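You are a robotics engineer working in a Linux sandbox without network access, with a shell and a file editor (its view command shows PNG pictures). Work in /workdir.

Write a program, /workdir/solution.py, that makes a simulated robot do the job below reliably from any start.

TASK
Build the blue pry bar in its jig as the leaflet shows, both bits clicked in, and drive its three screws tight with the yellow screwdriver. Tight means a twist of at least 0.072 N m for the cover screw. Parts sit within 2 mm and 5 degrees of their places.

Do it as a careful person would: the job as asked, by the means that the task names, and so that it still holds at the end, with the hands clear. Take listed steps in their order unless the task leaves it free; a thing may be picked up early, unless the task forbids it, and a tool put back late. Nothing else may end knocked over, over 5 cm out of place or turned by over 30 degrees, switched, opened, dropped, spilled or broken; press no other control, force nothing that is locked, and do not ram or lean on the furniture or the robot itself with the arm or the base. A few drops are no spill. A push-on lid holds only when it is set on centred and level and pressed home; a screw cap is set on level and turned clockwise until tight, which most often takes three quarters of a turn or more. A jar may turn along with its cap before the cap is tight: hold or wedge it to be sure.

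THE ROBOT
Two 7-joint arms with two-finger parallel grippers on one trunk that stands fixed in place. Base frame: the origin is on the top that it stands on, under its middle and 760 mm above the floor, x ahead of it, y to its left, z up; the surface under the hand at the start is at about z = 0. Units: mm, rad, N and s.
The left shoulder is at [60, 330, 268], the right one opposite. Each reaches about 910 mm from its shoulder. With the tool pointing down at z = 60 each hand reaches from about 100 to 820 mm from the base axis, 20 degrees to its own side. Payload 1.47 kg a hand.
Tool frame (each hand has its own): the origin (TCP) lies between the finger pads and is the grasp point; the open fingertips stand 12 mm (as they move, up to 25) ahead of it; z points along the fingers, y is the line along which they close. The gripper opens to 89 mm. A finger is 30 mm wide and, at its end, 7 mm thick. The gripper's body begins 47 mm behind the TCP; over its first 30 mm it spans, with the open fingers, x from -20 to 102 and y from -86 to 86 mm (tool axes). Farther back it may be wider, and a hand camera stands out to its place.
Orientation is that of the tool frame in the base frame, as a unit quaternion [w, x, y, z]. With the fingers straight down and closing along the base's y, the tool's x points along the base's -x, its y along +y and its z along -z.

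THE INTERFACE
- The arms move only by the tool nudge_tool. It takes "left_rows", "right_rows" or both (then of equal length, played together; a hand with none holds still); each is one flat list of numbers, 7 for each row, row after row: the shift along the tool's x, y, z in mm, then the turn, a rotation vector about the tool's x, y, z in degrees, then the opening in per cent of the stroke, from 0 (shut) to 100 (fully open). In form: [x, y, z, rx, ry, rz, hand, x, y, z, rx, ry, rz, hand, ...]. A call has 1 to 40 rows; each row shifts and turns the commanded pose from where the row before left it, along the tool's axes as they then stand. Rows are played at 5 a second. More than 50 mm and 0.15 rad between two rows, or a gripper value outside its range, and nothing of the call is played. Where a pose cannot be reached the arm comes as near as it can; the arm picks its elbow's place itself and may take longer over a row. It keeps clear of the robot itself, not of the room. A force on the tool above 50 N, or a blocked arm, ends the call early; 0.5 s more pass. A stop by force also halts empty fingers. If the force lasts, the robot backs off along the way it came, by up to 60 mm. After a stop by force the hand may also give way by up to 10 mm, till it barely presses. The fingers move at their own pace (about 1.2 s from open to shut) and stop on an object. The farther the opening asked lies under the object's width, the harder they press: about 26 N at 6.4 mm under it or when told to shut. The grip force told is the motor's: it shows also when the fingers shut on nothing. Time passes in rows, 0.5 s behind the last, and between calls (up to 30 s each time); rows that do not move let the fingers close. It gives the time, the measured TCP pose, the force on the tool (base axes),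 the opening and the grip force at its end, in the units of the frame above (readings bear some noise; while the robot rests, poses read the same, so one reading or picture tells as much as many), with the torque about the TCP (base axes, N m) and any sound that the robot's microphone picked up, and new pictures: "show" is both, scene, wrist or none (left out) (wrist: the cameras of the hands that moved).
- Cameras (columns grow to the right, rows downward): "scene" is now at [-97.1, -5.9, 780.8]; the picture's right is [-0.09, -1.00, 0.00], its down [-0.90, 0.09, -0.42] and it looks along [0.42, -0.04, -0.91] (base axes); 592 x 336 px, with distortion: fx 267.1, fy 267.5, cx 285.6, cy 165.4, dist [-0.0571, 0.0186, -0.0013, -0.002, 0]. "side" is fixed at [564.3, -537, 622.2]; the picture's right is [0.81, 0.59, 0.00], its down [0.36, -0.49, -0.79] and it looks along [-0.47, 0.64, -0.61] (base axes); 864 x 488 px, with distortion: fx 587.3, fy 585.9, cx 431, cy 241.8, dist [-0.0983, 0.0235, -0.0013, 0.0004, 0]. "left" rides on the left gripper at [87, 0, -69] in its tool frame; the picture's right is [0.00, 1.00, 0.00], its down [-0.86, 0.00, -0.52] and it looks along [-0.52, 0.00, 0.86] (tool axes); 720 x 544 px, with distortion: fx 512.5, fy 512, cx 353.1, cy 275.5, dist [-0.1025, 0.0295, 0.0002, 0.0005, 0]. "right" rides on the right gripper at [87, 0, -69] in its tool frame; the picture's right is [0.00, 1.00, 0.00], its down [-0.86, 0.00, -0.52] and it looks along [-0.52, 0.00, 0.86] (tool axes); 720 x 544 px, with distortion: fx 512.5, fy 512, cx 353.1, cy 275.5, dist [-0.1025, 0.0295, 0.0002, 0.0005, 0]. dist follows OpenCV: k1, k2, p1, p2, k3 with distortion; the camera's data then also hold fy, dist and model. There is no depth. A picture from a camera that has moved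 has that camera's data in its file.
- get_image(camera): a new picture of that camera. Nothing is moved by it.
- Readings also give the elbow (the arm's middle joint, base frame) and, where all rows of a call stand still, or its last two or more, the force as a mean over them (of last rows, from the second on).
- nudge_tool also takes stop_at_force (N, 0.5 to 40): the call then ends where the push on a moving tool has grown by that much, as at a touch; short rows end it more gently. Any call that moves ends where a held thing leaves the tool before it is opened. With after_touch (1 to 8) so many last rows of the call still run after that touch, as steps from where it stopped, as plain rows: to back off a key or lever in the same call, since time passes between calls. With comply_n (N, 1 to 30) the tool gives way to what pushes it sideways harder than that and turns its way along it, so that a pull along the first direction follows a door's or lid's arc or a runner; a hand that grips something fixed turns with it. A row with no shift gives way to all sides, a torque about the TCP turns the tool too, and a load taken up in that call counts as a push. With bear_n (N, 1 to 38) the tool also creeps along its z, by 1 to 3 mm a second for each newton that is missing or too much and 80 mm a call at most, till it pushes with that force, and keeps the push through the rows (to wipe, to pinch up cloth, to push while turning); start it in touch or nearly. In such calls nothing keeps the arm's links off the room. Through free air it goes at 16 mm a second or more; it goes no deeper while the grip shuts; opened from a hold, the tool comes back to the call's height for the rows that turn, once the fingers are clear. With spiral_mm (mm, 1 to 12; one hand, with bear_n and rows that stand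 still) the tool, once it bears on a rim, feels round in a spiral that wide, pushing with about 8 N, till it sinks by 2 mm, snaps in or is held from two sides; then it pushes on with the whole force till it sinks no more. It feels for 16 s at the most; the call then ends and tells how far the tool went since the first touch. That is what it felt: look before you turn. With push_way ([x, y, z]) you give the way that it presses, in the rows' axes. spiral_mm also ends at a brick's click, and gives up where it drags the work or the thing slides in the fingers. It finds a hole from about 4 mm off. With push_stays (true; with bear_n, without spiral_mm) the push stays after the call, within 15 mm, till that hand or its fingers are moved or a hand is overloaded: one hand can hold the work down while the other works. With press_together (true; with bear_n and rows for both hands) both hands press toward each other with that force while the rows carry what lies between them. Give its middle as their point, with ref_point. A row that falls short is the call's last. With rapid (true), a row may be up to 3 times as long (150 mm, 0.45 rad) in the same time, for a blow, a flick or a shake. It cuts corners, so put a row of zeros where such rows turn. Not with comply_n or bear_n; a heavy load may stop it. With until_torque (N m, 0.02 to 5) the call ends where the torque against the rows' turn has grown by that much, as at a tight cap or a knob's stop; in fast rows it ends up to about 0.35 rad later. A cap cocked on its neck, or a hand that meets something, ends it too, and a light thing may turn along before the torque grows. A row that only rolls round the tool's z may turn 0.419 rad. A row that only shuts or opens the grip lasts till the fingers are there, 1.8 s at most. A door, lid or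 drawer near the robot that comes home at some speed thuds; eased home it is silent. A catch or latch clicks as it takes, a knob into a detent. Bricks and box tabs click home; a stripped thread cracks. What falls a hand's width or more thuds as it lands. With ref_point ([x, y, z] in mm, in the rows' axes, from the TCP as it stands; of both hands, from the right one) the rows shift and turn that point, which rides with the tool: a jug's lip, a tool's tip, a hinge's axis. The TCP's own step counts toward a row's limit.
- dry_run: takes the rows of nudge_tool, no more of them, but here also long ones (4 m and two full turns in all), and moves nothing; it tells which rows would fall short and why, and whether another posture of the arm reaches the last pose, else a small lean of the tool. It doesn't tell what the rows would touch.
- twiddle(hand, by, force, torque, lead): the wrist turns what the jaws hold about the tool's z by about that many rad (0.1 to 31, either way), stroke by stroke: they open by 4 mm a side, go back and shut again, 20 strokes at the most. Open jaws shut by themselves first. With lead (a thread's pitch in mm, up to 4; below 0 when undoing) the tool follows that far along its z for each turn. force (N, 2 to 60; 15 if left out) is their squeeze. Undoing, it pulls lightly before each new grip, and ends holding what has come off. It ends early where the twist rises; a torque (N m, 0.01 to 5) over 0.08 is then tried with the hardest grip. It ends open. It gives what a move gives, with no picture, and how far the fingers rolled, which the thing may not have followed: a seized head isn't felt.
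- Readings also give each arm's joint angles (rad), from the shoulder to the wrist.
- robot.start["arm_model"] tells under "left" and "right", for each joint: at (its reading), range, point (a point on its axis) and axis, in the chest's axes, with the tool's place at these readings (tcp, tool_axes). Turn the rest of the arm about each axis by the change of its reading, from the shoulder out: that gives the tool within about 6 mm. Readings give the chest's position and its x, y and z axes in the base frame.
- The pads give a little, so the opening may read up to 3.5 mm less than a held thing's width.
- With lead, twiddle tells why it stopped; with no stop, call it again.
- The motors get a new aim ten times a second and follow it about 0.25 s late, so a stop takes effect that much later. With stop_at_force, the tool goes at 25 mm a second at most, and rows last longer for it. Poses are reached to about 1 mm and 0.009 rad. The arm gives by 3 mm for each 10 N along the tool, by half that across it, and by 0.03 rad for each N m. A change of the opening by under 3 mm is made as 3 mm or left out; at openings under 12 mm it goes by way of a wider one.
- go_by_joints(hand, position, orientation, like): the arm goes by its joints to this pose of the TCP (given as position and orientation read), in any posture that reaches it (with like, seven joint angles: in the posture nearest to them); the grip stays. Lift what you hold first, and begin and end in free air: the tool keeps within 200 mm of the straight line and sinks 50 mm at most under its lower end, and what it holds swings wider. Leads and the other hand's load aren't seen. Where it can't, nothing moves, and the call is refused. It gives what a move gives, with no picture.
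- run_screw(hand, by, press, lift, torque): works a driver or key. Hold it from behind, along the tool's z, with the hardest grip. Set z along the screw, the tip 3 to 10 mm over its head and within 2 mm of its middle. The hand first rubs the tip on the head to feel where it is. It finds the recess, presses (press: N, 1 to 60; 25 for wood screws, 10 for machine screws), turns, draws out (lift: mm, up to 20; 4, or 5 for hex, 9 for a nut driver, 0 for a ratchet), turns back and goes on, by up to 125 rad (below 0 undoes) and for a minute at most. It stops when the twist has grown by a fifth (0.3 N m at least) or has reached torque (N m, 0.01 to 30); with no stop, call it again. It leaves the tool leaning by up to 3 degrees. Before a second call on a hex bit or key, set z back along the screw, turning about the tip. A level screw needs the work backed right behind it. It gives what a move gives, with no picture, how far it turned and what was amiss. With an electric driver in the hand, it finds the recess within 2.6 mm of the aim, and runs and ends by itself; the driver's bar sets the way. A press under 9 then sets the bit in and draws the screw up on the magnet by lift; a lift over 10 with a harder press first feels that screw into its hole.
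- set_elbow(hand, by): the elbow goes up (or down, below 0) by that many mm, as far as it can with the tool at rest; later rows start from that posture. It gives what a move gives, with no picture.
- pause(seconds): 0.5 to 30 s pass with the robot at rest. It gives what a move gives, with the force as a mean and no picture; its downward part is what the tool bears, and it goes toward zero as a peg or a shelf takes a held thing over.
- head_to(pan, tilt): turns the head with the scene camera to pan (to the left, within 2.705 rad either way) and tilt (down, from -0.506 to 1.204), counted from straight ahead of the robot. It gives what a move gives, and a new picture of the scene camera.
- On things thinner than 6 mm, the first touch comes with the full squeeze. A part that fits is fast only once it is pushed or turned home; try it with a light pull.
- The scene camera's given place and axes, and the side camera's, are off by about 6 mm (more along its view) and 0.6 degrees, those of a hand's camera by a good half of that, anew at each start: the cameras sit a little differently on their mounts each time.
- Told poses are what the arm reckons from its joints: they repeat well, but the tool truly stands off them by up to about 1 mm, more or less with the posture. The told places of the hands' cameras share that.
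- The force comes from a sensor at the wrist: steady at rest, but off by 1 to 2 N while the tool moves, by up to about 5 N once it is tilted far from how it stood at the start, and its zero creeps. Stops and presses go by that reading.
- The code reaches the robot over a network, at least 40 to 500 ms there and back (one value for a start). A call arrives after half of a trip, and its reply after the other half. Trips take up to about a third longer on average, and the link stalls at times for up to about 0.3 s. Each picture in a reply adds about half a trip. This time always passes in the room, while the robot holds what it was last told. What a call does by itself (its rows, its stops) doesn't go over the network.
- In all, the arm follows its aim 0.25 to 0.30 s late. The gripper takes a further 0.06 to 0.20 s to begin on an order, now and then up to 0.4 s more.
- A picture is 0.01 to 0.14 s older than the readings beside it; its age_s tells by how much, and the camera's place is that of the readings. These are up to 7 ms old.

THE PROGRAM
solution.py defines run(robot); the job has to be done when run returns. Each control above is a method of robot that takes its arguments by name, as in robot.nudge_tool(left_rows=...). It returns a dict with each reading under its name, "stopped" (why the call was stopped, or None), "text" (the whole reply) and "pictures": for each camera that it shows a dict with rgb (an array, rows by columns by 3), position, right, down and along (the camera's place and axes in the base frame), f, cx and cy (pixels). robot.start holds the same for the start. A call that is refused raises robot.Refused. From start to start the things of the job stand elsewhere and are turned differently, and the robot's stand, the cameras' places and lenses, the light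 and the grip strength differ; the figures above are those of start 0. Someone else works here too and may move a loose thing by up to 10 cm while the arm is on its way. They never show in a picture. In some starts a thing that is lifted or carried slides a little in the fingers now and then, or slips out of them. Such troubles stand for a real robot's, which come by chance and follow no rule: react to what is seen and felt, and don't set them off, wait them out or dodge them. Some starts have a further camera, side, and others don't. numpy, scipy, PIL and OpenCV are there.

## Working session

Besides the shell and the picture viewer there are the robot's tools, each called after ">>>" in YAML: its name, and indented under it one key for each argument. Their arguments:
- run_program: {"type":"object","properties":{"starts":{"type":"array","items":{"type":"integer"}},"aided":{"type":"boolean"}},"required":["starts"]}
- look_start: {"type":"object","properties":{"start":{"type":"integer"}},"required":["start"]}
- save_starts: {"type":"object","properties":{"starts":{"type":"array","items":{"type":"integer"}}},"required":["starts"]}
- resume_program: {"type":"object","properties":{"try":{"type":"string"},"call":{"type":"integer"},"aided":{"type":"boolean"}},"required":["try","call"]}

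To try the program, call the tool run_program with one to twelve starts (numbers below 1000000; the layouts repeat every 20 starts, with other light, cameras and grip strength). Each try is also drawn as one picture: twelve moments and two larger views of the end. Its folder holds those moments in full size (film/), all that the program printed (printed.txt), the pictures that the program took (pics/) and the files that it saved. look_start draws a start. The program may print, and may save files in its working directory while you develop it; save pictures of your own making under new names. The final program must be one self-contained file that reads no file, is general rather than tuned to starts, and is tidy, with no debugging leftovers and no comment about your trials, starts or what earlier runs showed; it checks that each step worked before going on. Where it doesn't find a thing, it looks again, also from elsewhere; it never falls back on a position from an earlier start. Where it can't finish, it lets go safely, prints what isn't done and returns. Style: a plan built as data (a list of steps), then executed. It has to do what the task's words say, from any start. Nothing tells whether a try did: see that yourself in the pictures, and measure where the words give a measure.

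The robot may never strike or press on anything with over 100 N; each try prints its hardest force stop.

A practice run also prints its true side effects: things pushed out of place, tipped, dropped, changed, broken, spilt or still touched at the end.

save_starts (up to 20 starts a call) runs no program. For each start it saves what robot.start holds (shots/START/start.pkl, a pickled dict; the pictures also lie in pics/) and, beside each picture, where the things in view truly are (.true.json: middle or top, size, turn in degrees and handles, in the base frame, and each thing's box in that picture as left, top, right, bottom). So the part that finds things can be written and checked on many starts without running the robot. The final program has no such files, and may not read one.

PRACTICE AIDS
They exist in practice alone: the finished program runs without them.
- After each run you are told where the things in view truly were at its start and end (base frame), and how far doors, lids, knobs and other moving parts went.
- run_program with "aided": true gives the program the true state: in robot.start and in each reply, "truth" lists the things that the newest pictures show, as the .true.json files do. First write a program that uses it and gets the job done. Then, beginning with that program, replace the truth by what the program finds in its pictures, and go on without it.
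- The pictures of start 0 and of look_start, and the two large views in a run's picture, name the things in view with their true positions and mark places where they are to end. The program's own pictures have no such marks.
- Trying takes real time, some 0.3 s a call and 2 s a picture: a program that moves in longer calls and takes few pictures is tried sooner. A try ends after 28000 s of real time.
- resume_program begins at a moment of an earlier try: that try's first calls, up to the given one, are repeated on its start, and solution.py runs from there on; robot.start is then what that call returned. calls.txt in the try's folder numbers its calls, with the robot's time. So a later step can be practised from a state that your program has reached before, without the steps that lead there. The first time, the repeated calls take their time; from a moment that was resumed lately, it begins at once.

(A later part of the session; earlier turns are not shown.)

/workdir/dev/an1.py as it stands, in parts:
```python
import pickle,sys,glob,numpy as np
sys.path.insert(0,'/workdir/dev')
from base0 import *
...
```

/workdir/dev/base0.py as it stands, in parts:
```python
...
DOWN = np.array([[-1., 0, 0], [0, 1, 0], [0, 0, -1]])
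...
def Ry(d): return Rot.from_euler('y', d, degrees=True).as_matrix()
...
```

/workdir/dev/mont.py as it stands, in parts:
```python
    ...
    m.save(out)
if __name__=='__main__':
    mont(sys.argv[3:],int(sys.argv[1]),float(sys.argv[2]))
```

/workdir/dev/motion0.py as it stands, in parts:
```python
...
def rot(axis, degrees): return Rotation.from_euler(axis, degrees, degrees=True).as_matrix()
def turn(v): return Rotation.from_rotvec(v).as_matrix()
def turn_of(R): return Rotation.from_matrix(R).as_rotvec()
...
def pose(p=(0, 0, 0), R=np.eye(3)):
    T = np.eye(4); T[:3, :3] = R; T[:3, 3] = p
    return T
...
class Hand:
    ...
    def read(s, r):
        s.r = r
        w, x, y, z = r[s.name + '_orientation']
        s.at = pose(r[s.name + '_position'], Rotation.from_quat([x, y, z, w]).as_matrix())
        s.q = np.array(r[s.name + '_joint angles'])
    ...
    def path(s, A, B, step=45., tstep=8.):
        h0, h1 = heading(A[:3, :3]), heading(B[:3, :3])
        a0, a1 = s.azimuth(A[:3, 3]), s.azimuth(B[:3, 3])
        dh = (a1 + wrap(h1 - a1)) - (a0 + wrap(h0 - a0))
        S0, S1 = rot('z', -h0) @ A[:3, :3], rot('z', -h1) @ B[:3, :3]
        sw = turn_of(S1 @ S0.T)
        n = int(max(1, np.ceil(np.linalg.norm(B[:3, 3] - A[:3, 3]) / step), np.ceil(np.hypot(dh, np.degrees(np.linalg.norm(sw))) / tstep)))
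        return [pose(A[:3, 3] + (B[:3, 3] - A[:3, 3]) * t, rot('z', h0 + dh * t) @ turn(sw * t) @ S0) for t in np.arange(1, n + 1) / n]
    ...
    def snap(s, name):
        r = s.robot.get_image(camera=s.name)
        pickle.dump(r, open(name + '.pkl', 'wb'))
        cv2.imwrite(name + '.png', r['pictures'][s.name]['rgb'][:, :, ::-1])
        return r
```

View /tmp/a.png

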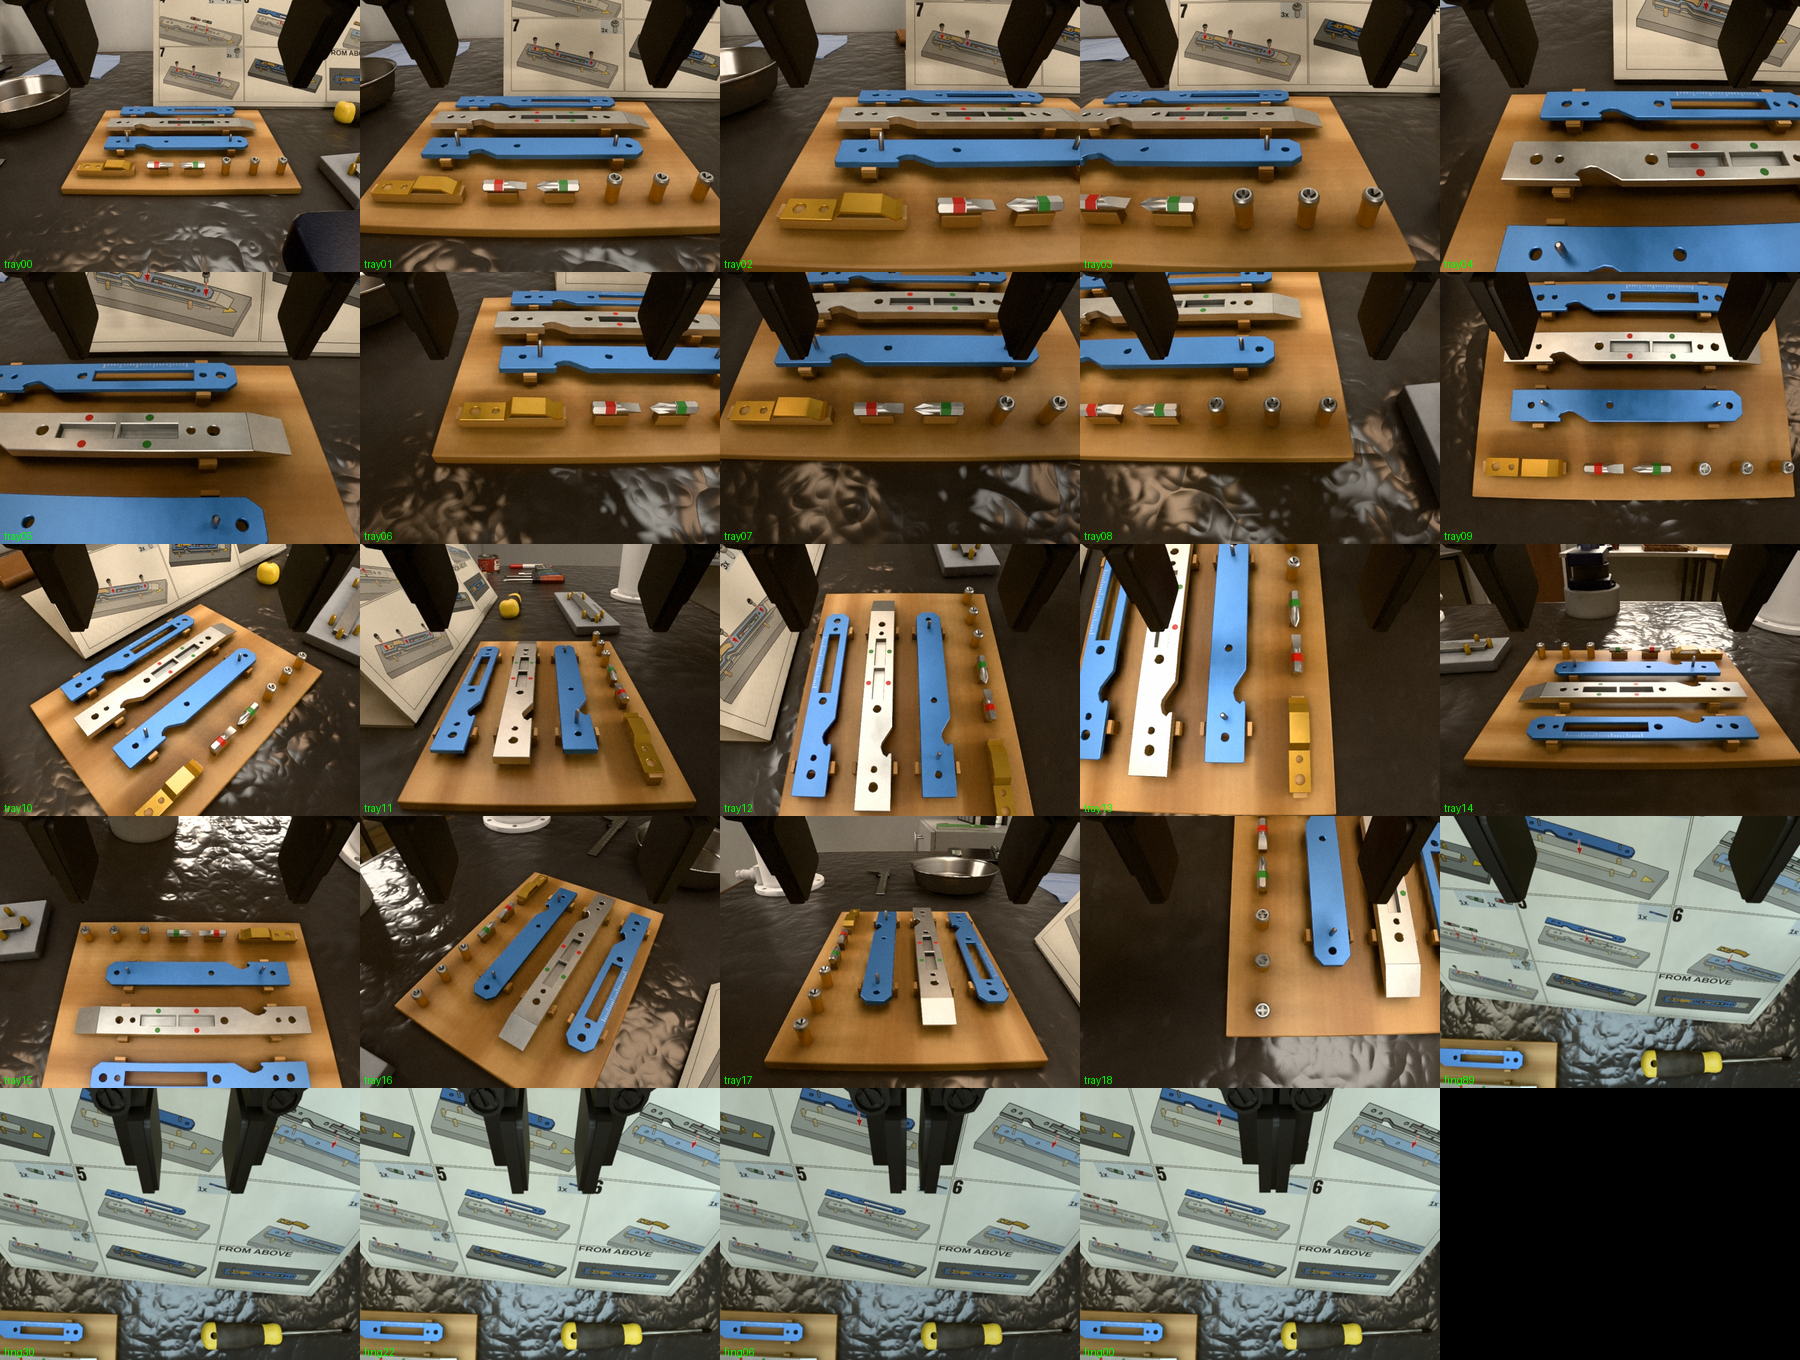

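```bash
cd /workdir; cat > dev/vis0.py <<'EOF'
import sys; sys.path.insert(0,'/workdir/dev')
from motion0 import *
import glob
class View:
    def __init__(s, r, hand):
        p = r['pictures'][hand]; s.rgb = p['rgb']; s.hand = hand; s.r = r
        s.f = np.array([p['f'], p.get('fy', p['f'])]); s.c = np.array([p['cx'], p['cy']]); s.dist = np.array(p.get('dist', np.zeros(5)))
        U, _, Vt = np.linalg.svd(np.array([p['right'], p['down'], p['along']]).T)
        s.told = pose(p['position'], U @ Vt); s.T = s.told.copy()
        w, x, y, z = r[hand + '_orientation']
        s.tool = pose(r[hand + '_position'], Rotation.from_quat([x, y, z, w]).as_matrix())
    def fix(s, x): s.T = s.told @ pose(x[:3], turn(np.radians(x[3:6])))
    def project(s, P):
        Q = (np.asarray(P, float) - s.T[:3, 3]) @ s.T[:3, :3]
        z = np.maximum(Q[..., 2], 1e-3)
        x, y = np.clip(Q[..., 0] / z, -2, 2), np.clip(Q[..., 1] / z, -2, 2)
        k1, k2, p1, p2, k3 = s.dist; r2 = x * x + y * y
        g = 1 + r2 * (k1 + r2 * (k2 + r2 * k3))
        return np.stack([x * g + 2 * p1 * x * y + p2 * (r2 + 2 * x * x), y * g + p1 * (r2 + 2 * y * y) + 2 * p2 * x * y], -1) * s.f + s.c
    def ray(s, uv):
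        K = np.array([[s.f[0], 0, s.c[0]], [0, s.f[1], s.c[1]], [0, 0, 1]])
        n = cv2.undistortPoints(np.array(uv, float).reshape(-1, 1, 2), K, s.dist).reshape(-1, 2)
        d = np.c_[n, np.ones(len(n))] @ s.T[:3, :3].T
        return d / np.linalg.norm(d, axis=1)[:, None]
    def on_plane(s, uv, z):
        d = s.ray(uv); return s.T[:3, 3] + d * ((z - s.T[2, 3]) / d[:, 2])[:, None]
    def ortho(s, T, xr, yr, z, res):
        xs, ys = np.arange(xr[0], xr[1], res), np.arange(yr[1], yr[0], -res)
        X, Y = np.meshgrid(xs, ys)
        P = np.stack([X, Y, np.full_like(X, z)], -1) @ T[:3, :3].T + T[:3, 3]
        uv = s.project(P).astype(np.float32)
        return cv2.remap(s.rgb, uv[..., 0], uv[..., 1], cv2.INTER_CUBIC)
def load(f):
    r = pickle.load(open(f, 'rb')); return View(r, list(r['pictures'])[0])
def grid(im, xr, yr, res, step=5):
    im = im.copy()
    for x in range(int(np.ceil(xr[0] / step)) * step, int(xr[1]), step):
        u = int(round((x - xr[0]) / res)); cv2.line(im, (u, 0), (u, 10 if x % 10 == 0 else 5), (255, 255, 255))
        if x % 10 == 0: cv2.putText(im, str(x), (u - 8, 22), 0, .4, (255, 255, 255))
    for y in range(int(np.ceil(yr[0] / step)) * step, int(yr[1]), step):
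        v = int(round((yr[1] - y) / res)); cv2.line(im, (0, v), (8, v), (255, 255, 255)); cv2.putText(im, str(y), (10, v + 4), 0, .4, (255, 255, 255))
    return im
def save(im, f='/tmp/a.png'): cv2.imwrite(f, im[:, :, ::-1])
EOF
python3 - <<'EOF'
import sys; sys.path.insert(0,'/workdir/dev')
from vis0 import *
v=load('/workdir/runs/002_start0/tray.pkl')
print(np.round(np.linalg.inv(v.tool)@v.told,4))
ims=[]
for c,yaw,z in [((332,183),-88,19),((290,176),-88,22),((249,180),92,19),((205,200),-88,20)]:
    T=pose([*c,0],rot('z',yaw)); ims.append(grid(v.ortho(T,(-100,100),(-17,17),z,.1),(-100,100),(-17,17),.1))
save(np.vstack(ims))
for f in sorted(glob.glob('/workdir/runs/005_start5/tray*.pkl'))[:6]:
    v=load(f); M=np.linalg.inv(v.tool)@v.told; print(np.round(M[:3,3],2), np.round(np.degrees(turn_of(M[:3,:3])),2))
EOF
```

```text
Traceback (most recent call last):
  File "<stdin>", line 3, in <module>
  File "/workdir/dev/vis0.py", line 34, in load
    r = pickle.load(open(f, 'rb')); return View(r, list(r['pictures'])[0])
                                           ~~~~^^^^^^^^^^^^^^^^^^^^^^^^^^^
  File "/workdir/dev/vis0.py", line 10, in __init__
    w, x, y, z = r[hand + '_orientation']
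                 ~^^^^^^^^^^^^^^^^^^^^^^^
KeyError: 'left_orientation'
```

View /tmp/a.png

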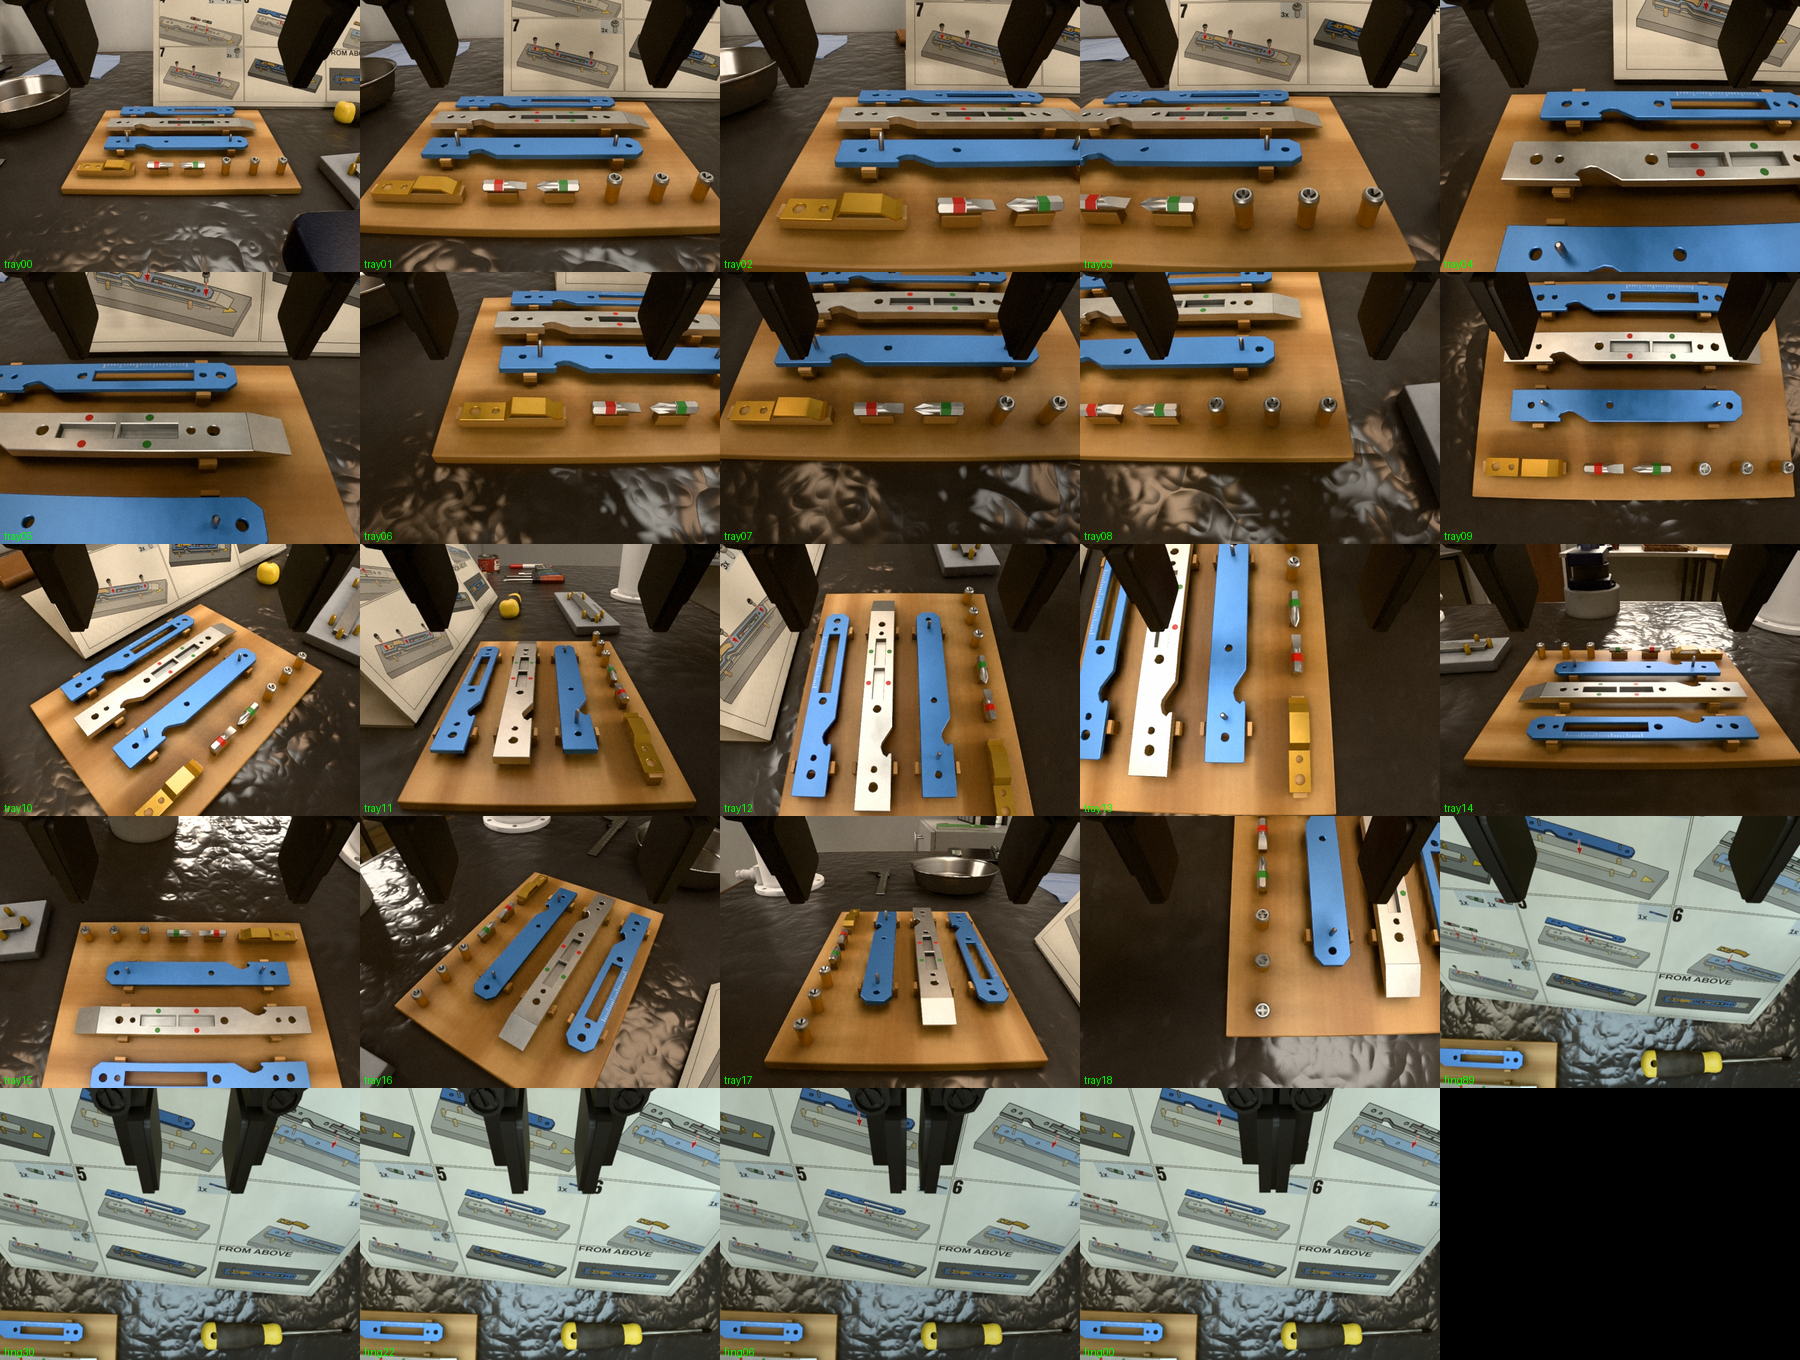

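```bash
cd /workdir; python3 - <<'EOF'
import re
s=open('dev/vis0.py').read()
s=s.replace("""        w, x, y, z = r[hand + '_orientation']
        s.tool = pose(r[hand + '_position'], Rotation.from_quat([x, y, z, w]).as_matrix())
""","")
open('dev/vis0.py','w').write(s)
EOF
python3 - <<'EOF'
import sys; sys.path.insert(0,'/workdir/dev')
from vis0 import *
for s in range(0,20,2):
    r=pickle.load(open(f'/workdir/shots/{s}/start.pkl','rb'))
    o=[]
    for h in ['left','right']:
        v=View(r,h); w,x,y,z=r[h+'_orientation']; T=pose(r[h+'_position'],Rotation.from_quat([x,y,z,w]).as_matrix())
        M=np.linalg.inv(T)@v.told; o+=[np.round(M[:3,3],1), np.round(np.degrees(turn_of(M[:3,:3])),1),v.f,v.c]
    print(s,*o, v.dist)
v=load('/workdir/runs/002_start0/tray.pkl'); print(v.r.keys(), v.r['text'])
ims=[]
for c,yaw,z in [((332,183),-88,19),((290,176),-88,22),((249,180),92,19),((205,200),-88,20)]:
    T=pose([*c,0],rot('z',yaw)); ims.append(grid(v.ortho(T,(-100,100),(-17,17),z,.1),(-100,100),(-17,17),.1))
save(np.vstack(ims))
EOF
```

```text
0 [ 88.3   0.7 -69.8] [-24.4 -24.5  87.7] [512.5 512. ] [353.1 275.5] [ 87.1  -0.5 -69. ] [-24.5 -24.5  87.6] [512.5 512. ] [353.1 275.5] [-0.1025  0.0295  0.0002  0.0005  0.    ]
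2 [ 86.8  -0.9 -69.9] [-24.4 -24.4  87.6] [512.5 512. ] [353.1 275.5] [ 86.1  -0.5 -68.8] [-24.5 -24.5  87.5] [512.5 512. ] [353.1 275.5] [-0.1025  0.0295  0.0002  0.0005  0.    ]
4 [ 86.   -0.7 -69.8] [-24.4 -24.4  87.7] [512.5 512. ] [353.1 275.5] [ 86.4  -0.2 -69. ] [-24.5 -24.4  87.6] [512.5 512. ] [353.1 275.5] [-0.1025  0.0295  0.0002  0.0005  0.    ]
6 [ 85.7   0.4 -69.5] [-24.5 -24.4  87.5] [512.5 512. ] [353.1 275.5] [ 86.9   0.2 -69.1] [-24.5 -24.4  87.6] [512.5 512. ] [353.1 275.5] [-0.1025  0.0295  0.0002  0.0005  0.    ]
8 [ 86.    0.8 -69.6] [-24.5 -24.4  87.7] [512.5 512. ] [353.1 275.5] [ 86.7   0.4 -69.1] [-24.5 -24.5  87.7] [512.5 512. ] [353.1 275.5] [-0.1025  0.0295  0.0002  0.0005  0.    ]
10 [ 87.9   0.1 -69.6] [-24.6 -24.3  87.5] [512.5 512. ] [353.1 275.5] [ 86.9  -0.3 -69. ] [-24.5 -24.3  87.6] [512.5 512. ] [353.1 275.5] [-0.1025  0.0295  0.0002  0.0005  0.    ]
12 [ 86.3   1.3 -69.6] [-24.4 -24.4  87.7] [512.5 512. ] [353.1 275.5] [ 87.    0.5 -68.9] [-24.4 -24.4  87.7] [512.5 512. ] [353.1 275.5] [-0.1025  0.0295  0.0002  0.0005  0.    ]
14 [ 86.2  -1.2 -69.5] [-24.4 -24.3  87.5] [512.5 512. ] [353.1 275.5] [ 86.5   0.  -68.8] [-24.4 -24.2  87.5] [512.5 512. ] [353.1 275.5] [-0.1025  0.0295  0.0002  0.0005  0.    ]
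16 [ 86.1   1.2 -69.3] [-24.3 -24.4  87.6] [512.5 512. ] [353.1 275.5] [ 87.    0.6 -68.8] [-24.3 -24.4  87.6] [512.5 512. ] [353.1 275.5] [-0.1025  0.0295  0.0002  0.0005  0.    ]
18 [ 85.8  -0.4 -69.8] [-24.4 -24.3  87.5] [512.5 512. ] [353.1 275.5] [ 86.4   0.2 -68.8] [-24.4 -24.4  87.5] [512.5 512. ] [353.1 275.5] [-0.1025  0.0295  0.0002  0.0005  0.    ]
dict_keys(['stopped', 'text', 'taken', 'truth', 'pictures']) taken
```

View /tmp/a.png

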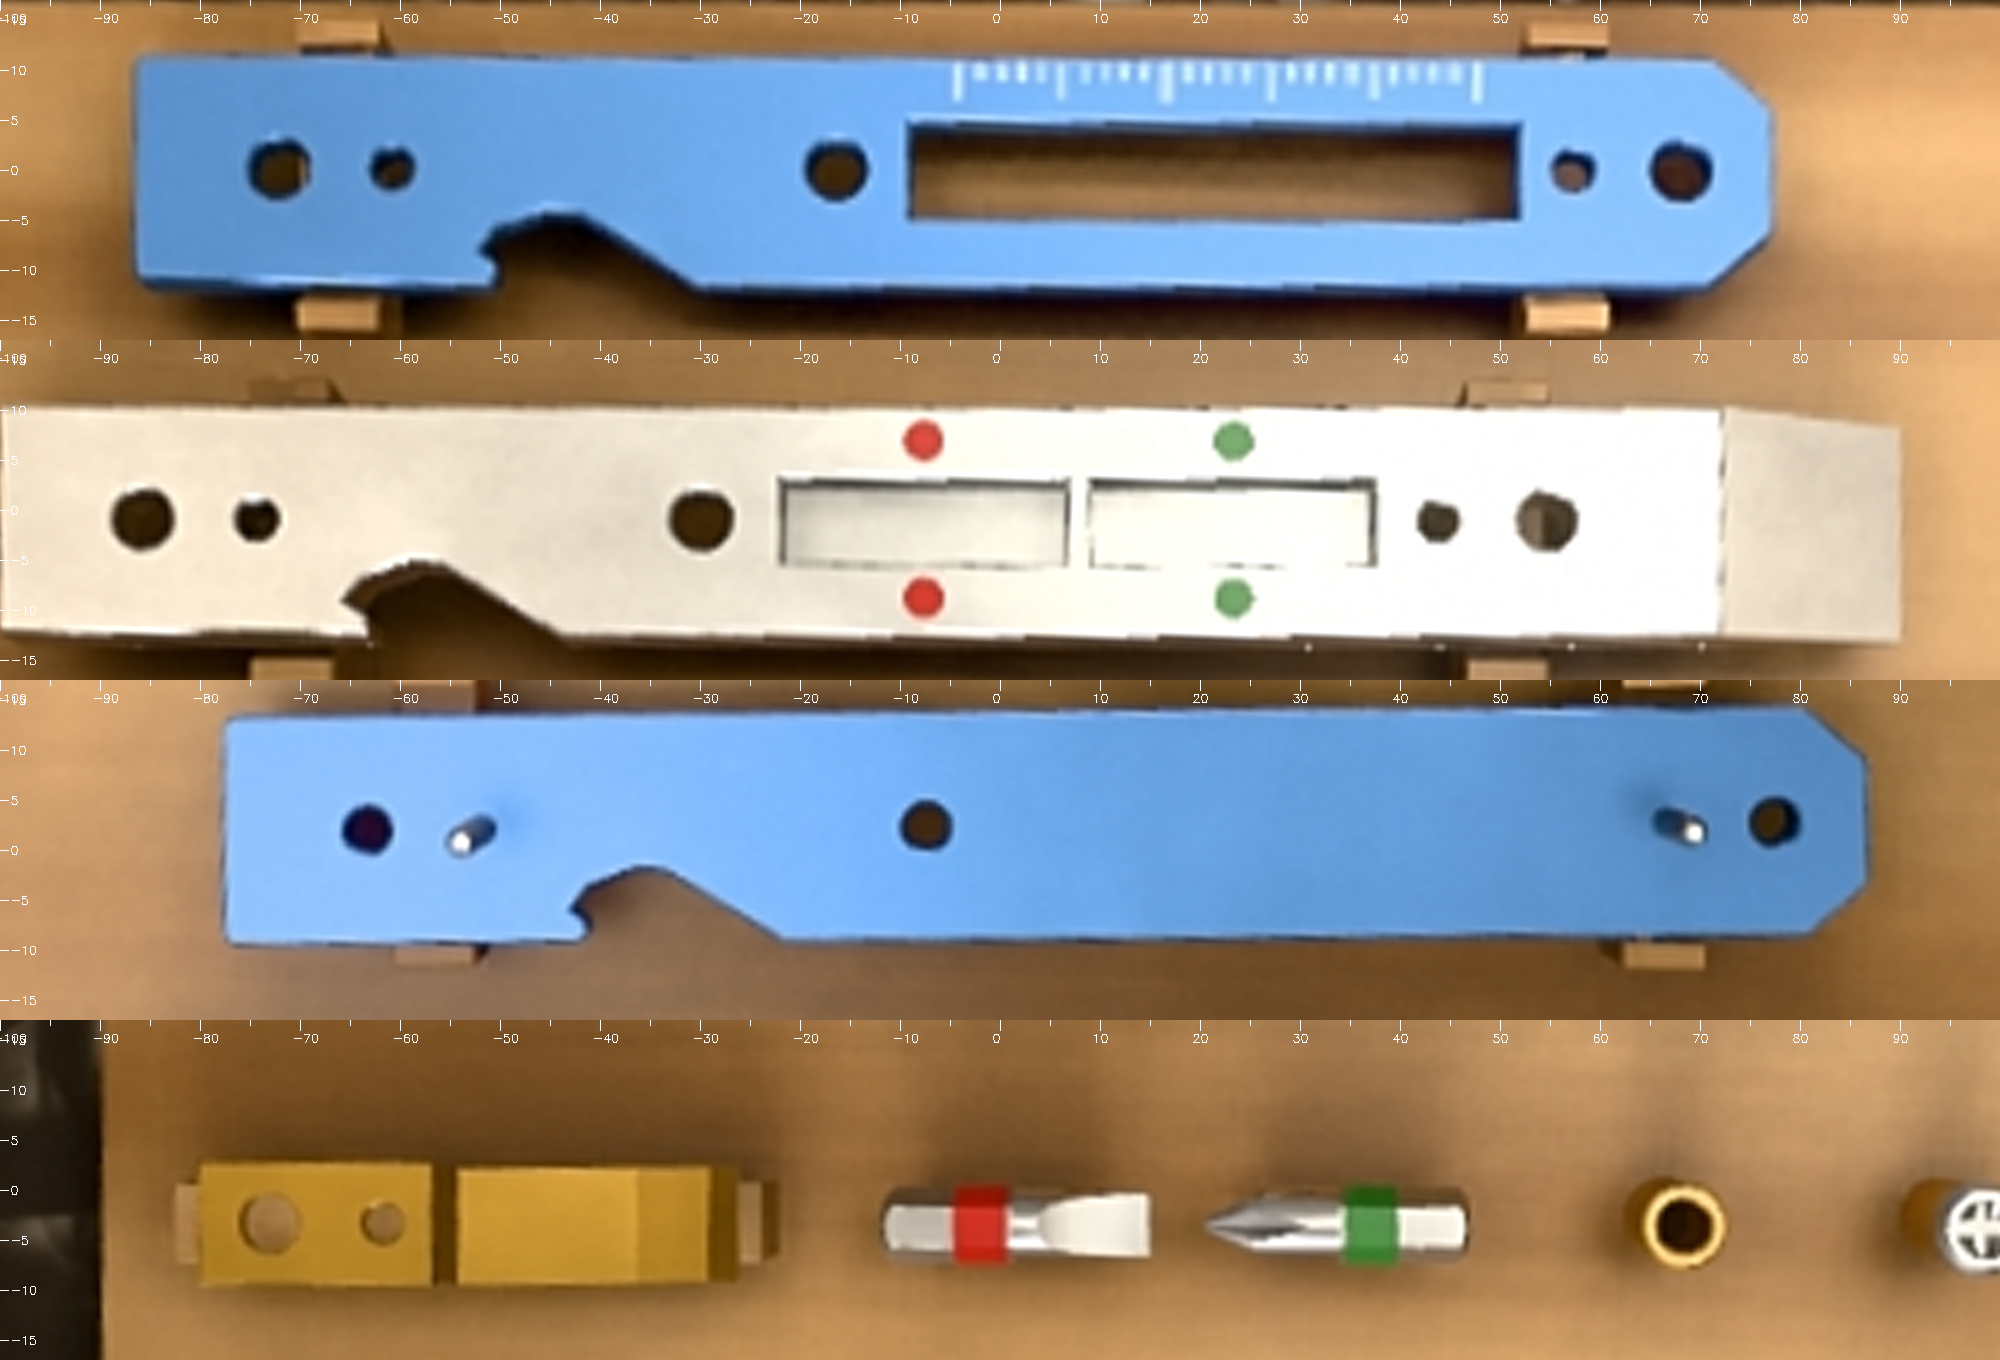

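```bash
cd /workdir; python3 - <<'EOF'
import sys,re; sys.path.insert(0,'/workdir/dev')
from vis0 import *
from base0 import Rz,Ry,DOWN
L=[l for l in open('runs/002_start0/printed.txt') if ' go ' in l]
names=[(1,'leaf_all',-20)]+[(2+i*3+j,'leaf_%d%d'%(i,j),-22) for i in range(3) for j in range(3)]+[(12,'jig',25),(13,'jig2',0),(14,'drv',0),(17,'tray',20),(18,'tray2',0),(19,'tray3',0),(20,'tray4',0)]
for i,n,pitch in names:
    a=[np.array(x.split(),float) for x in re.findall(r'\[([^\],]*)\]',L[i])]
    T=pose(a[0]+a[1],turn(np.radians(a[2]))@Ry(pitch)@DOWN)
    v=load('runs/002_start0/%s.pkl'%n); M=np.linalg.inv(T)@v.told
    print(n,np.round(M[:3,3],1), np.round(np.degrees(turn_of(M[:3,:3])),1))
EOF
```

```text
leaf_all [ 87.9  -0.4 -68.4] [-24.5 -24.5  87.6]
leaf_00 [ 87.6  -0.7 -69.3] [-24.6 -24.6  87.6]
leaf_01 [ 87.1  -0.2 -69.1] [-24.4 -24.5  87.7]
leaf_02 [ 87.4  -0.  -69.5] [-24.3 -24.5  87.6]
leaf_10 [ 87.5  -0.5 -69.1] [-24.4 -24.5  87.6]
leaf_11 [ 87.1  -0.5 -69.2] [-24.4 -24.5  87.7]
leaf_12 [ 87.2  -0.5 -68.8] [-24.3 -24.5  87.7]
leaf_20 [ 87.2  -0.4 -68.8] [-24.5 -24.5  87.6]
leaf_21 [ 87.   -0.1 -68.9] [-24.3 -24.5  87.6]
leaf_22 [ 86.8   0.  -70.3] [-24.3 -24.5  87.6]
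jig [ 86.9  -0.5 -68.8] [-24.5 -24.5  87.7]
jig2 [ 86.8  -0.3 -69.1] [-24.3 -24.3  87.7]
drv [ 87.5  -0.2 -68.8] [-24.5 -24.6  87.8]
tray [ 88.3   0.9 -69.3] [-24.4 -24.7  87.6]
tray2 [ 87.8   0.6 -69.8] [-24.6 -24.5  87.6]
tray3 [ 87.9   0.6 -69.8] [-24.4 -24.5  87.7]
tray4 [ 87.8   1.1 -69.9] [-24.4 -24.5  87.7]
```

```bash
cd /workdir; cat > dev/ba0.py <<'EOF'
import sys; sys.path.insert(0,'/workdir/dev')
from vis0 import *
from scipy.optimize import least_squares
def seg(a,b,z,wall,n,z2=None):
    a,b=np.array(a,float),np.array(b,float); t=(np.arange(n)+1)/(n+1)
    z2=z if z2 is None else z2
    P=np.c_[a+(b-a)*t[:,None],z+(z2-z)*t]; d=np.r_[b-a,z2-z]; d/=np.linalg.norm(d)
    return np.c_[P,np.tile(d,(n,1)),np.full(n,wall)]
def poly(pts,z,wall,ns):
    return np.vstack([seg(pts[i],pts[(i+1)%len(pts)],z,wall,n) for i,n in enumerate(ns) if n])
def hole(x,y,r,z,wall=0,n=16):
    a=-np.arange(n)*2*np.pi/n
    return np.c_[x+r*np.cos(a),y+r*np.sin(a),np.full(n,z),np.sin(a),-np.cos(a),np.zeros(n),np.full(n,wall)]
def measure(v,T,M,reach):
    if not hasattr(v,'img'): v.img=cv2.GaussianBlur(v.rgb.astype(np.float32),(0,0),.6)
    P=M[:,:3]@T[:3,:3].T+T[:3,3]; D=M[:,3:6]@T[:3,:3].T
    N=np.cross(D,T[:3,2]); ray=v.T[:3,3]-P; dist=np.linalg.norm(ray,axis=1)
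    facing=(N*ray).sum(1)/dist*M[:,6]/dist*512
    uv=v.project(P); t=v.project(P+D*.1)-uv; t/=np.linalg.norm(t,axis=1)[:,None]+1e-9; n=np.c_[-t[:,1],t[:,0]]
    ok=(facing<.4)&(uv[:,0]>8)&(uv[:,0]<711)&(uv[:,1]>8)&(uv[:,1]<535)&((-ray@v.T[:3,2])/dist>.7)
    s=np.arange(-reach-1,reach+1.01,.5)
    prof=0
    for k in (-1,0,1):
        q=(uv[:,None]+n[:,None]*s[None,:,None]+k*t[:,None]).astype(np.float32)
        prof=prof+cv2.remap(v.img,q[...,0],q[...,1],cv2.INTER_LINEAR)/3
    g=np.linalg.norm(prof[:,2:]-prof[:,:-2],axis=2); s=s[1:-1]
    pk=(g[:,1:-1]>=g[:,:-2])&(g[:,1:-1]>g[:,2:])
    sc=pk*g[:,1:-1]*np.exp(-.5*(s[1:-1]/reach*1.3)**2); i=sc.argmax(1)+1; r=np.arange(len(i))
    a,b,c=g[r,i-1],g[r,i],g[r,i+1]; d=s[i]+.25*(a-c)/np.minimum(a-2*b+c,-1e-6)
    ok&=(sc.max(1)>10)&(prof[:,len(s)//2-2:len(s)//2+4].max(axis=(1,2))>50)
    return np.where(ok)[0],(uv+n*d[:,None])[ok],n[ok]
def overlay(v,items,scale=2):
    im=cv2.resize(v.rgb,None,fx=scale,fy=scale,interpolation=cv2.INTER_CUBIC)
    for T,M in items:
        for u in v.project(M[:,:3]@T[:3,:3].T+T[:3,3]):
            if abs(u).max()<2000: cv2.circle(im,tuple(int(x) for x in np.round(((u+.5)*scale-.5)*16)),16,(255,0,255),-1,cv2.LINE_AA,4)
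    return im
def adjust(views,models,G,poses,free,cam=np.zeros(6),reaches=(14,10,7,5,3,2,2),sv=(.3,.06),verbose=True,E=None):
    """models(G)->dict name->M ; poses name->[x,y,z,yaw]"""
    names=list(poses); E=np.zeros((len(views),6)) if E is None else E
    def unpack(x):
        g=dict(G); g.update(zip(free,x[6:6+len(free)])); k=6+len(free)
        return x[:6],g,{n:x[k+3*i:k+3*i+3] for i,n in enumerate(names)},x[k+3*len(names):].reshape(-1,6)
    def Tof(n,p): return pose([p[0],p[1],poses[n][2]],rot('z',p[2]))
    def setv(v,c,e): v.T=pose(e[:3])@v.told@pose(c[:3],turn(np.radians(c[3:]+e[3:])))
    x=np.r_[cam,[G[k] for k in free],np.concatenate([np.array(poses[n],float)[[0,1,3]] for n in names]),E.ravel()]; x0=x.copy()
    for reach in reaches:
        c,g,ps,es=unpack(x); Ms=models(g); obs=[]
        for i,v in enumerate(views):
            setv(v,c,es[i])
            obs.append([(n,*measure(v,Tof(n,ps[n]),Ms[n],reach)) for n in names])
        def res(x,raw=False):
            c,g,ps,es=unpack(x); Ms=models(g); out=[]
            W={n:Ms[n][:,:3]@Tof(n,ps[n])[:3,:3].T+Tof(n,ps[n])[:3,3] for n in names}
            for i,v in enumerate(views):
                setv(v,c,es[i]); o=obs[i]
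                out.append(((v.project(np.vstack([W[n][j] for n,j,_,_ in o]))-np.vstack([a[2] for a in o]))*np.vstack([a[3] for a in o])).sum(1))
            if raw: return out
            r=np.concatenate(out); s=max(.4,reach/5); r=np.sign(r)*np.sqrt(np.log1p((r/s)**2))*.5
            return np.r_[r,c/[5,5,5,.5,.5,.5],(es/np.repeat(sv,3)).ravel(),(x[6:6+len(free)]-x0[6:6+len(free)])/(.2 if reach>5 else 2)]
        x=least_squares(res,x,max_nfev=8,x_scale='jac').x
        r=res(x,True)
        if verbose: print(reach,np.round(x[:6],2),sum(map(len,r)),np.round(np.median(abs(np.concatenate(r))),2),flush=True)
    c,g,ps,es=unpack(x)
    return c,g,{n:[ps[n][0],ps[n][1],poses[n][2],ps[n][2]] for n in names},es,r
G0=dict(L=79.5,W=11.,ch=6.,cw=5.,h0=-65.5,h1=-11.5,h2=70.5,p0=-54.5,p1=60.,rh=2.9,rp=2.15,rt=2.45,w0=-4.6,w1=55.,ww=4.7,n0=-25.,n1=-36.,ny=-4.,
        tp=3.,tc=6.,cr=-79.5,k0=-3.8,k1=24.3,k2=26.2,k3=54.2,kw=4.2,dr=10.,dg=40.,dy=7.6,drad=1.9,cb=87.5,ct=106.5,tw=10.3,tz=1.)
def plates(g):
    L,W=g['L'],g['W']
    def outl(z,wall): return poly([(-L,-W),(-45,-W),(g['n1'],g['ny']),(g['n0'],-W),(L-g['ch'],-W),(L,-W+g['cw']),(L,W-g['cw']),(L-g['ch'],W),(-L,W)],z,wall,[10,0,6,30,3,6,3,45,10])
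    t=g['tp']; c=g['tc']
    back=np.vstack([outl(t,3)]+[hole(g[k],0,g['rt'],t) for k in('h0','h1','h2')])
    cover=np.vstack([outl(t,3)]+[hole(g[k],0,g['rh'],t) for k in('h0','h1','h2')]+[hole(g[k],0,g['rp'],t) for k in('p0','p1')]+[poly([(g['w0'],-g['ww']),(g['w0'],g['ww']),(g['w1'],g['ww']),(g['w1'],-g['ww'])],t,0,[4,16,4,16])])
    core=np.vstack([poly([(g['cr'],-W),(-45,-W),(g['n1'],g['ny']),(g['n0'],-W),(g['cb'],-W),(g['cb'],W),(g['cr'],W)],c,6,[10,0,6,30,0,45,10]),seg((g['cb'],-W),(g['cb'],W),c,0,8),seg((g['ct'],-g['tw']),(g['ct'],g['tw']),g['tz'],1,8),
        seg((g['cb'],-W),(g['ct'],-g['tw']),c,3,5,g['tz']),seg((g['ct'],g['tw']),(g['cb'],W),g['tz'],3,5,c)]
        +[hole(g[k],0,g['rh'],c) for k in('h0','h1','h2')]+[hole(g[k],0,g['rp'],c) for k in('p0','p1')]+[hole(g[k],s*g['dy'],g['drad'],c) for k in('dr','dg') for s in(-1,1)]
        +[poly([(g[a],-g['kw']),(g[a],g['kw']),(g[b],g['kw']),(g[b],-g['kw'])],c,3,[4,8,4,8]) for a,b in(('k0','k1'),('k2','k3'))])
    return dict(back=back,cover=cover,core=core)
if __name__=='__main__':
    vs=[load(f) for f in sorted(glob.glob('/workdir/runs/005_start5/tray*.pkl'))]
    poses=dict(back=[254,70,16,-90],cover=[338,71,16,-90],core=[296,65+13.5,16,-90])
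    c,g,ps,es,r=adjust([vs[i] for i in (0,9,10,12,15,16)],plates,G0,poses,[],reaches=(20,14,10,7,4))
    c,g,ps,es,r=adjust(vs,plates,G0,ps,[k for k in G0 if k not in('tp','n1')],cam=c,reaches=(6,4,3,2,2))
    print({k:round(float(v),2) for k,v in g.items()}); print({k:np.round(v,2) for k,v in ps.items()}); print(np.round(es,2)); print([round(float(np.median(abs(x))),2) for x in r])
    pickle.dump((c,g,ps,es,[v.T for v in vs]),open('/workdir/dev/ba_tray.pkl','wb'))
EOF
time python3 dev/ba0.py
```

```text
20 [ 2.43  0.08 -3.96  0.06 -0.05  0.04] 2948 2.79
14 [ 2.57  0.1  -4.91  0.12  0.08  0.21] 3139 0.66
10 [ 2.25 -0.05 -4.93  0.09  0.18  0.17] 3159 0.43
7 [ 2.24 -0.1  -4.94  0.07  0.19  0.18] 3157 0.4
4 [ 2.21 -0.13 -4.92  0.06  0.2   0.16] 3150 0.37
6 [ 2.03 -0.65 -4.88 -0.09  0.25  0.04] 8526 0.4
4 [ 2.04 -0.7  -4.77 -0.11  0.25  0.02] 8543 0.34
3 [ 2.03 -0.7  -4.74 -0.12  0.25  0.02] 8542 0.33
2 [ 2.01 -0.68 -4.68 -0.12  0.26  0.01] 8472 0.3
2 [ 2.01 -0.67 -4.69 -0.12  0.26  0.01] 8465 0.3
{'L': 79.46, 'W': 10.94, 'ch': 5.84, 'cw': 4.87, 'h0': -65.5, 'h1': -11.58, 'h2': 70.47, 'p0': -54.51, 'p1': 59.91, 'rh': 2.9, 'rp': 1.99, 'rt': 2.33, 'w0': -4.66, 'w1': 54.57, 'ww': 4.86, 'n0': -25.31, 'n1': -36.0, 'ny': -4.45, 'tp': 3.0, 'tc': 5.9, 'cr': -79.27, 'k0': -3.89, 'k1': 24.02, 'k2': 26.04, 'k3': 54.03, 'kw': 4.5, 'dr': 10.02, 'dg': 40.05, 'dy': 7.62, 'drad': 1.9, 'cb': 87.11, 'ct': 106.49, 'tw': 10.68, 'tz': 1.12}
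{'back': array([254.28,  69.78,  16.  , -90.05]), 'cover': array([338.02,  69.89,  16.  , -89.99]), 'core': array([296.13,  77.7 ,  16.  , -89.98])}
[[-0.32  0.02 -0.29 -0.03 -0.01  0.01]
 [-0.43  0.04 -0.22 -0.08  0.01 -0.03]
 [-0.54  0.17 -0.08 -0.09 -0.02 -0.02]
 [-0.47 -0.06  0.02 -0.1   0.05  0.02]
 [ 0.54 -0.24  0.33 -0.06 -0.06  0.02]
 [ 0.33  0.08  0.3  -0.04  0.03 -0.01]
 [-0.06 -0.04  0.07 -0.09 -0.02  0.01]
 [-0.33 -0.03 -0.23 -0.01 -0.02 -0.03]
 [-0.25  0.02  0.04 -0.06  0.03 -0.01]
 [ 0.31 -0.12 -0.25 -0.02 -0.05 -0.01]
 [ 0.03  0.14 -0.28  0.    0.08  0.07]
 [ 0.19 -0.64  0.11  0.09  0.02  0.14]
 [ 0.13  0.14 -0.17  0.08  0.1   0.07]
 [ 0.31 -0.01 -0.2   0.06  0.03  0.1 ]
 [-0.28 -0.04  0.35  0.13 -0.   -0.  ]
 [ 0.27 -0.14  0.38  0.11  0.01 -0.04]
 [ 0.02  0.37 -0.13  0.06 -0.07 -0.08]
 [ 0.52  0.5   0.06 -0.   -0.06 -0.17]
 [ 0.03 -0.17  0.16  0.03 -0.03 -0.05]]
[0.38, 0.31, 0.28, 0.28, 0.28, 0.3, 0.27, 0.27, 0.28, 0.26, 0.17, 0.32, 0.3, 0.28, 0.61, 0.31, 0.33, 0.35, 0.31]
real	0m29.657s
user	0m40.782s
sys	0m0.296s
```

```bash
cd /workdir; python3 - <<'EOF'
import sys; sys.path.insert(0,'/workdir/dev')
from ba0 import *
vs=[load(f) for f in sorted(glob.glob('/workdir/runs/005_start5/tray*.pkl'))]
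c,g,ps,es,Ts=pickle.load(open('dev/ba_tray.pkl','rb'))
for v,T in zip(vs,Ts): v.T=T
res=.075
def top(i,c,xr,z,yr=(-9,9)): return grid(vs[i].ortho(pose([*c,0],rot('z',-90)),xr,yr,z,res),xr,yr,res)
def side(i,c,xr,zr,off=0): return grid(vs[i].ortho(pose([*c,0],rot('z',-90)@rot('x',90)),xr,zr,off,res),xr,zr,res)
xr=(-32,102)
ims=[top(13,(212,139),xr,17.3),top(9,(212,139),xr,22),side(2,(212,139),xr,(2,28),6),side(2,(212,139),xr,(8,28),0),np.hstack([side(3,(212,21),(-10,65),(2,30)),side(2,(254,70),(-70,-11),(8,36))])]
w=min(i.shape[1] for i in ims)
save(np.vstack([i[:,:w] for i in ims]))
EOF
```

```text
(no output)
```

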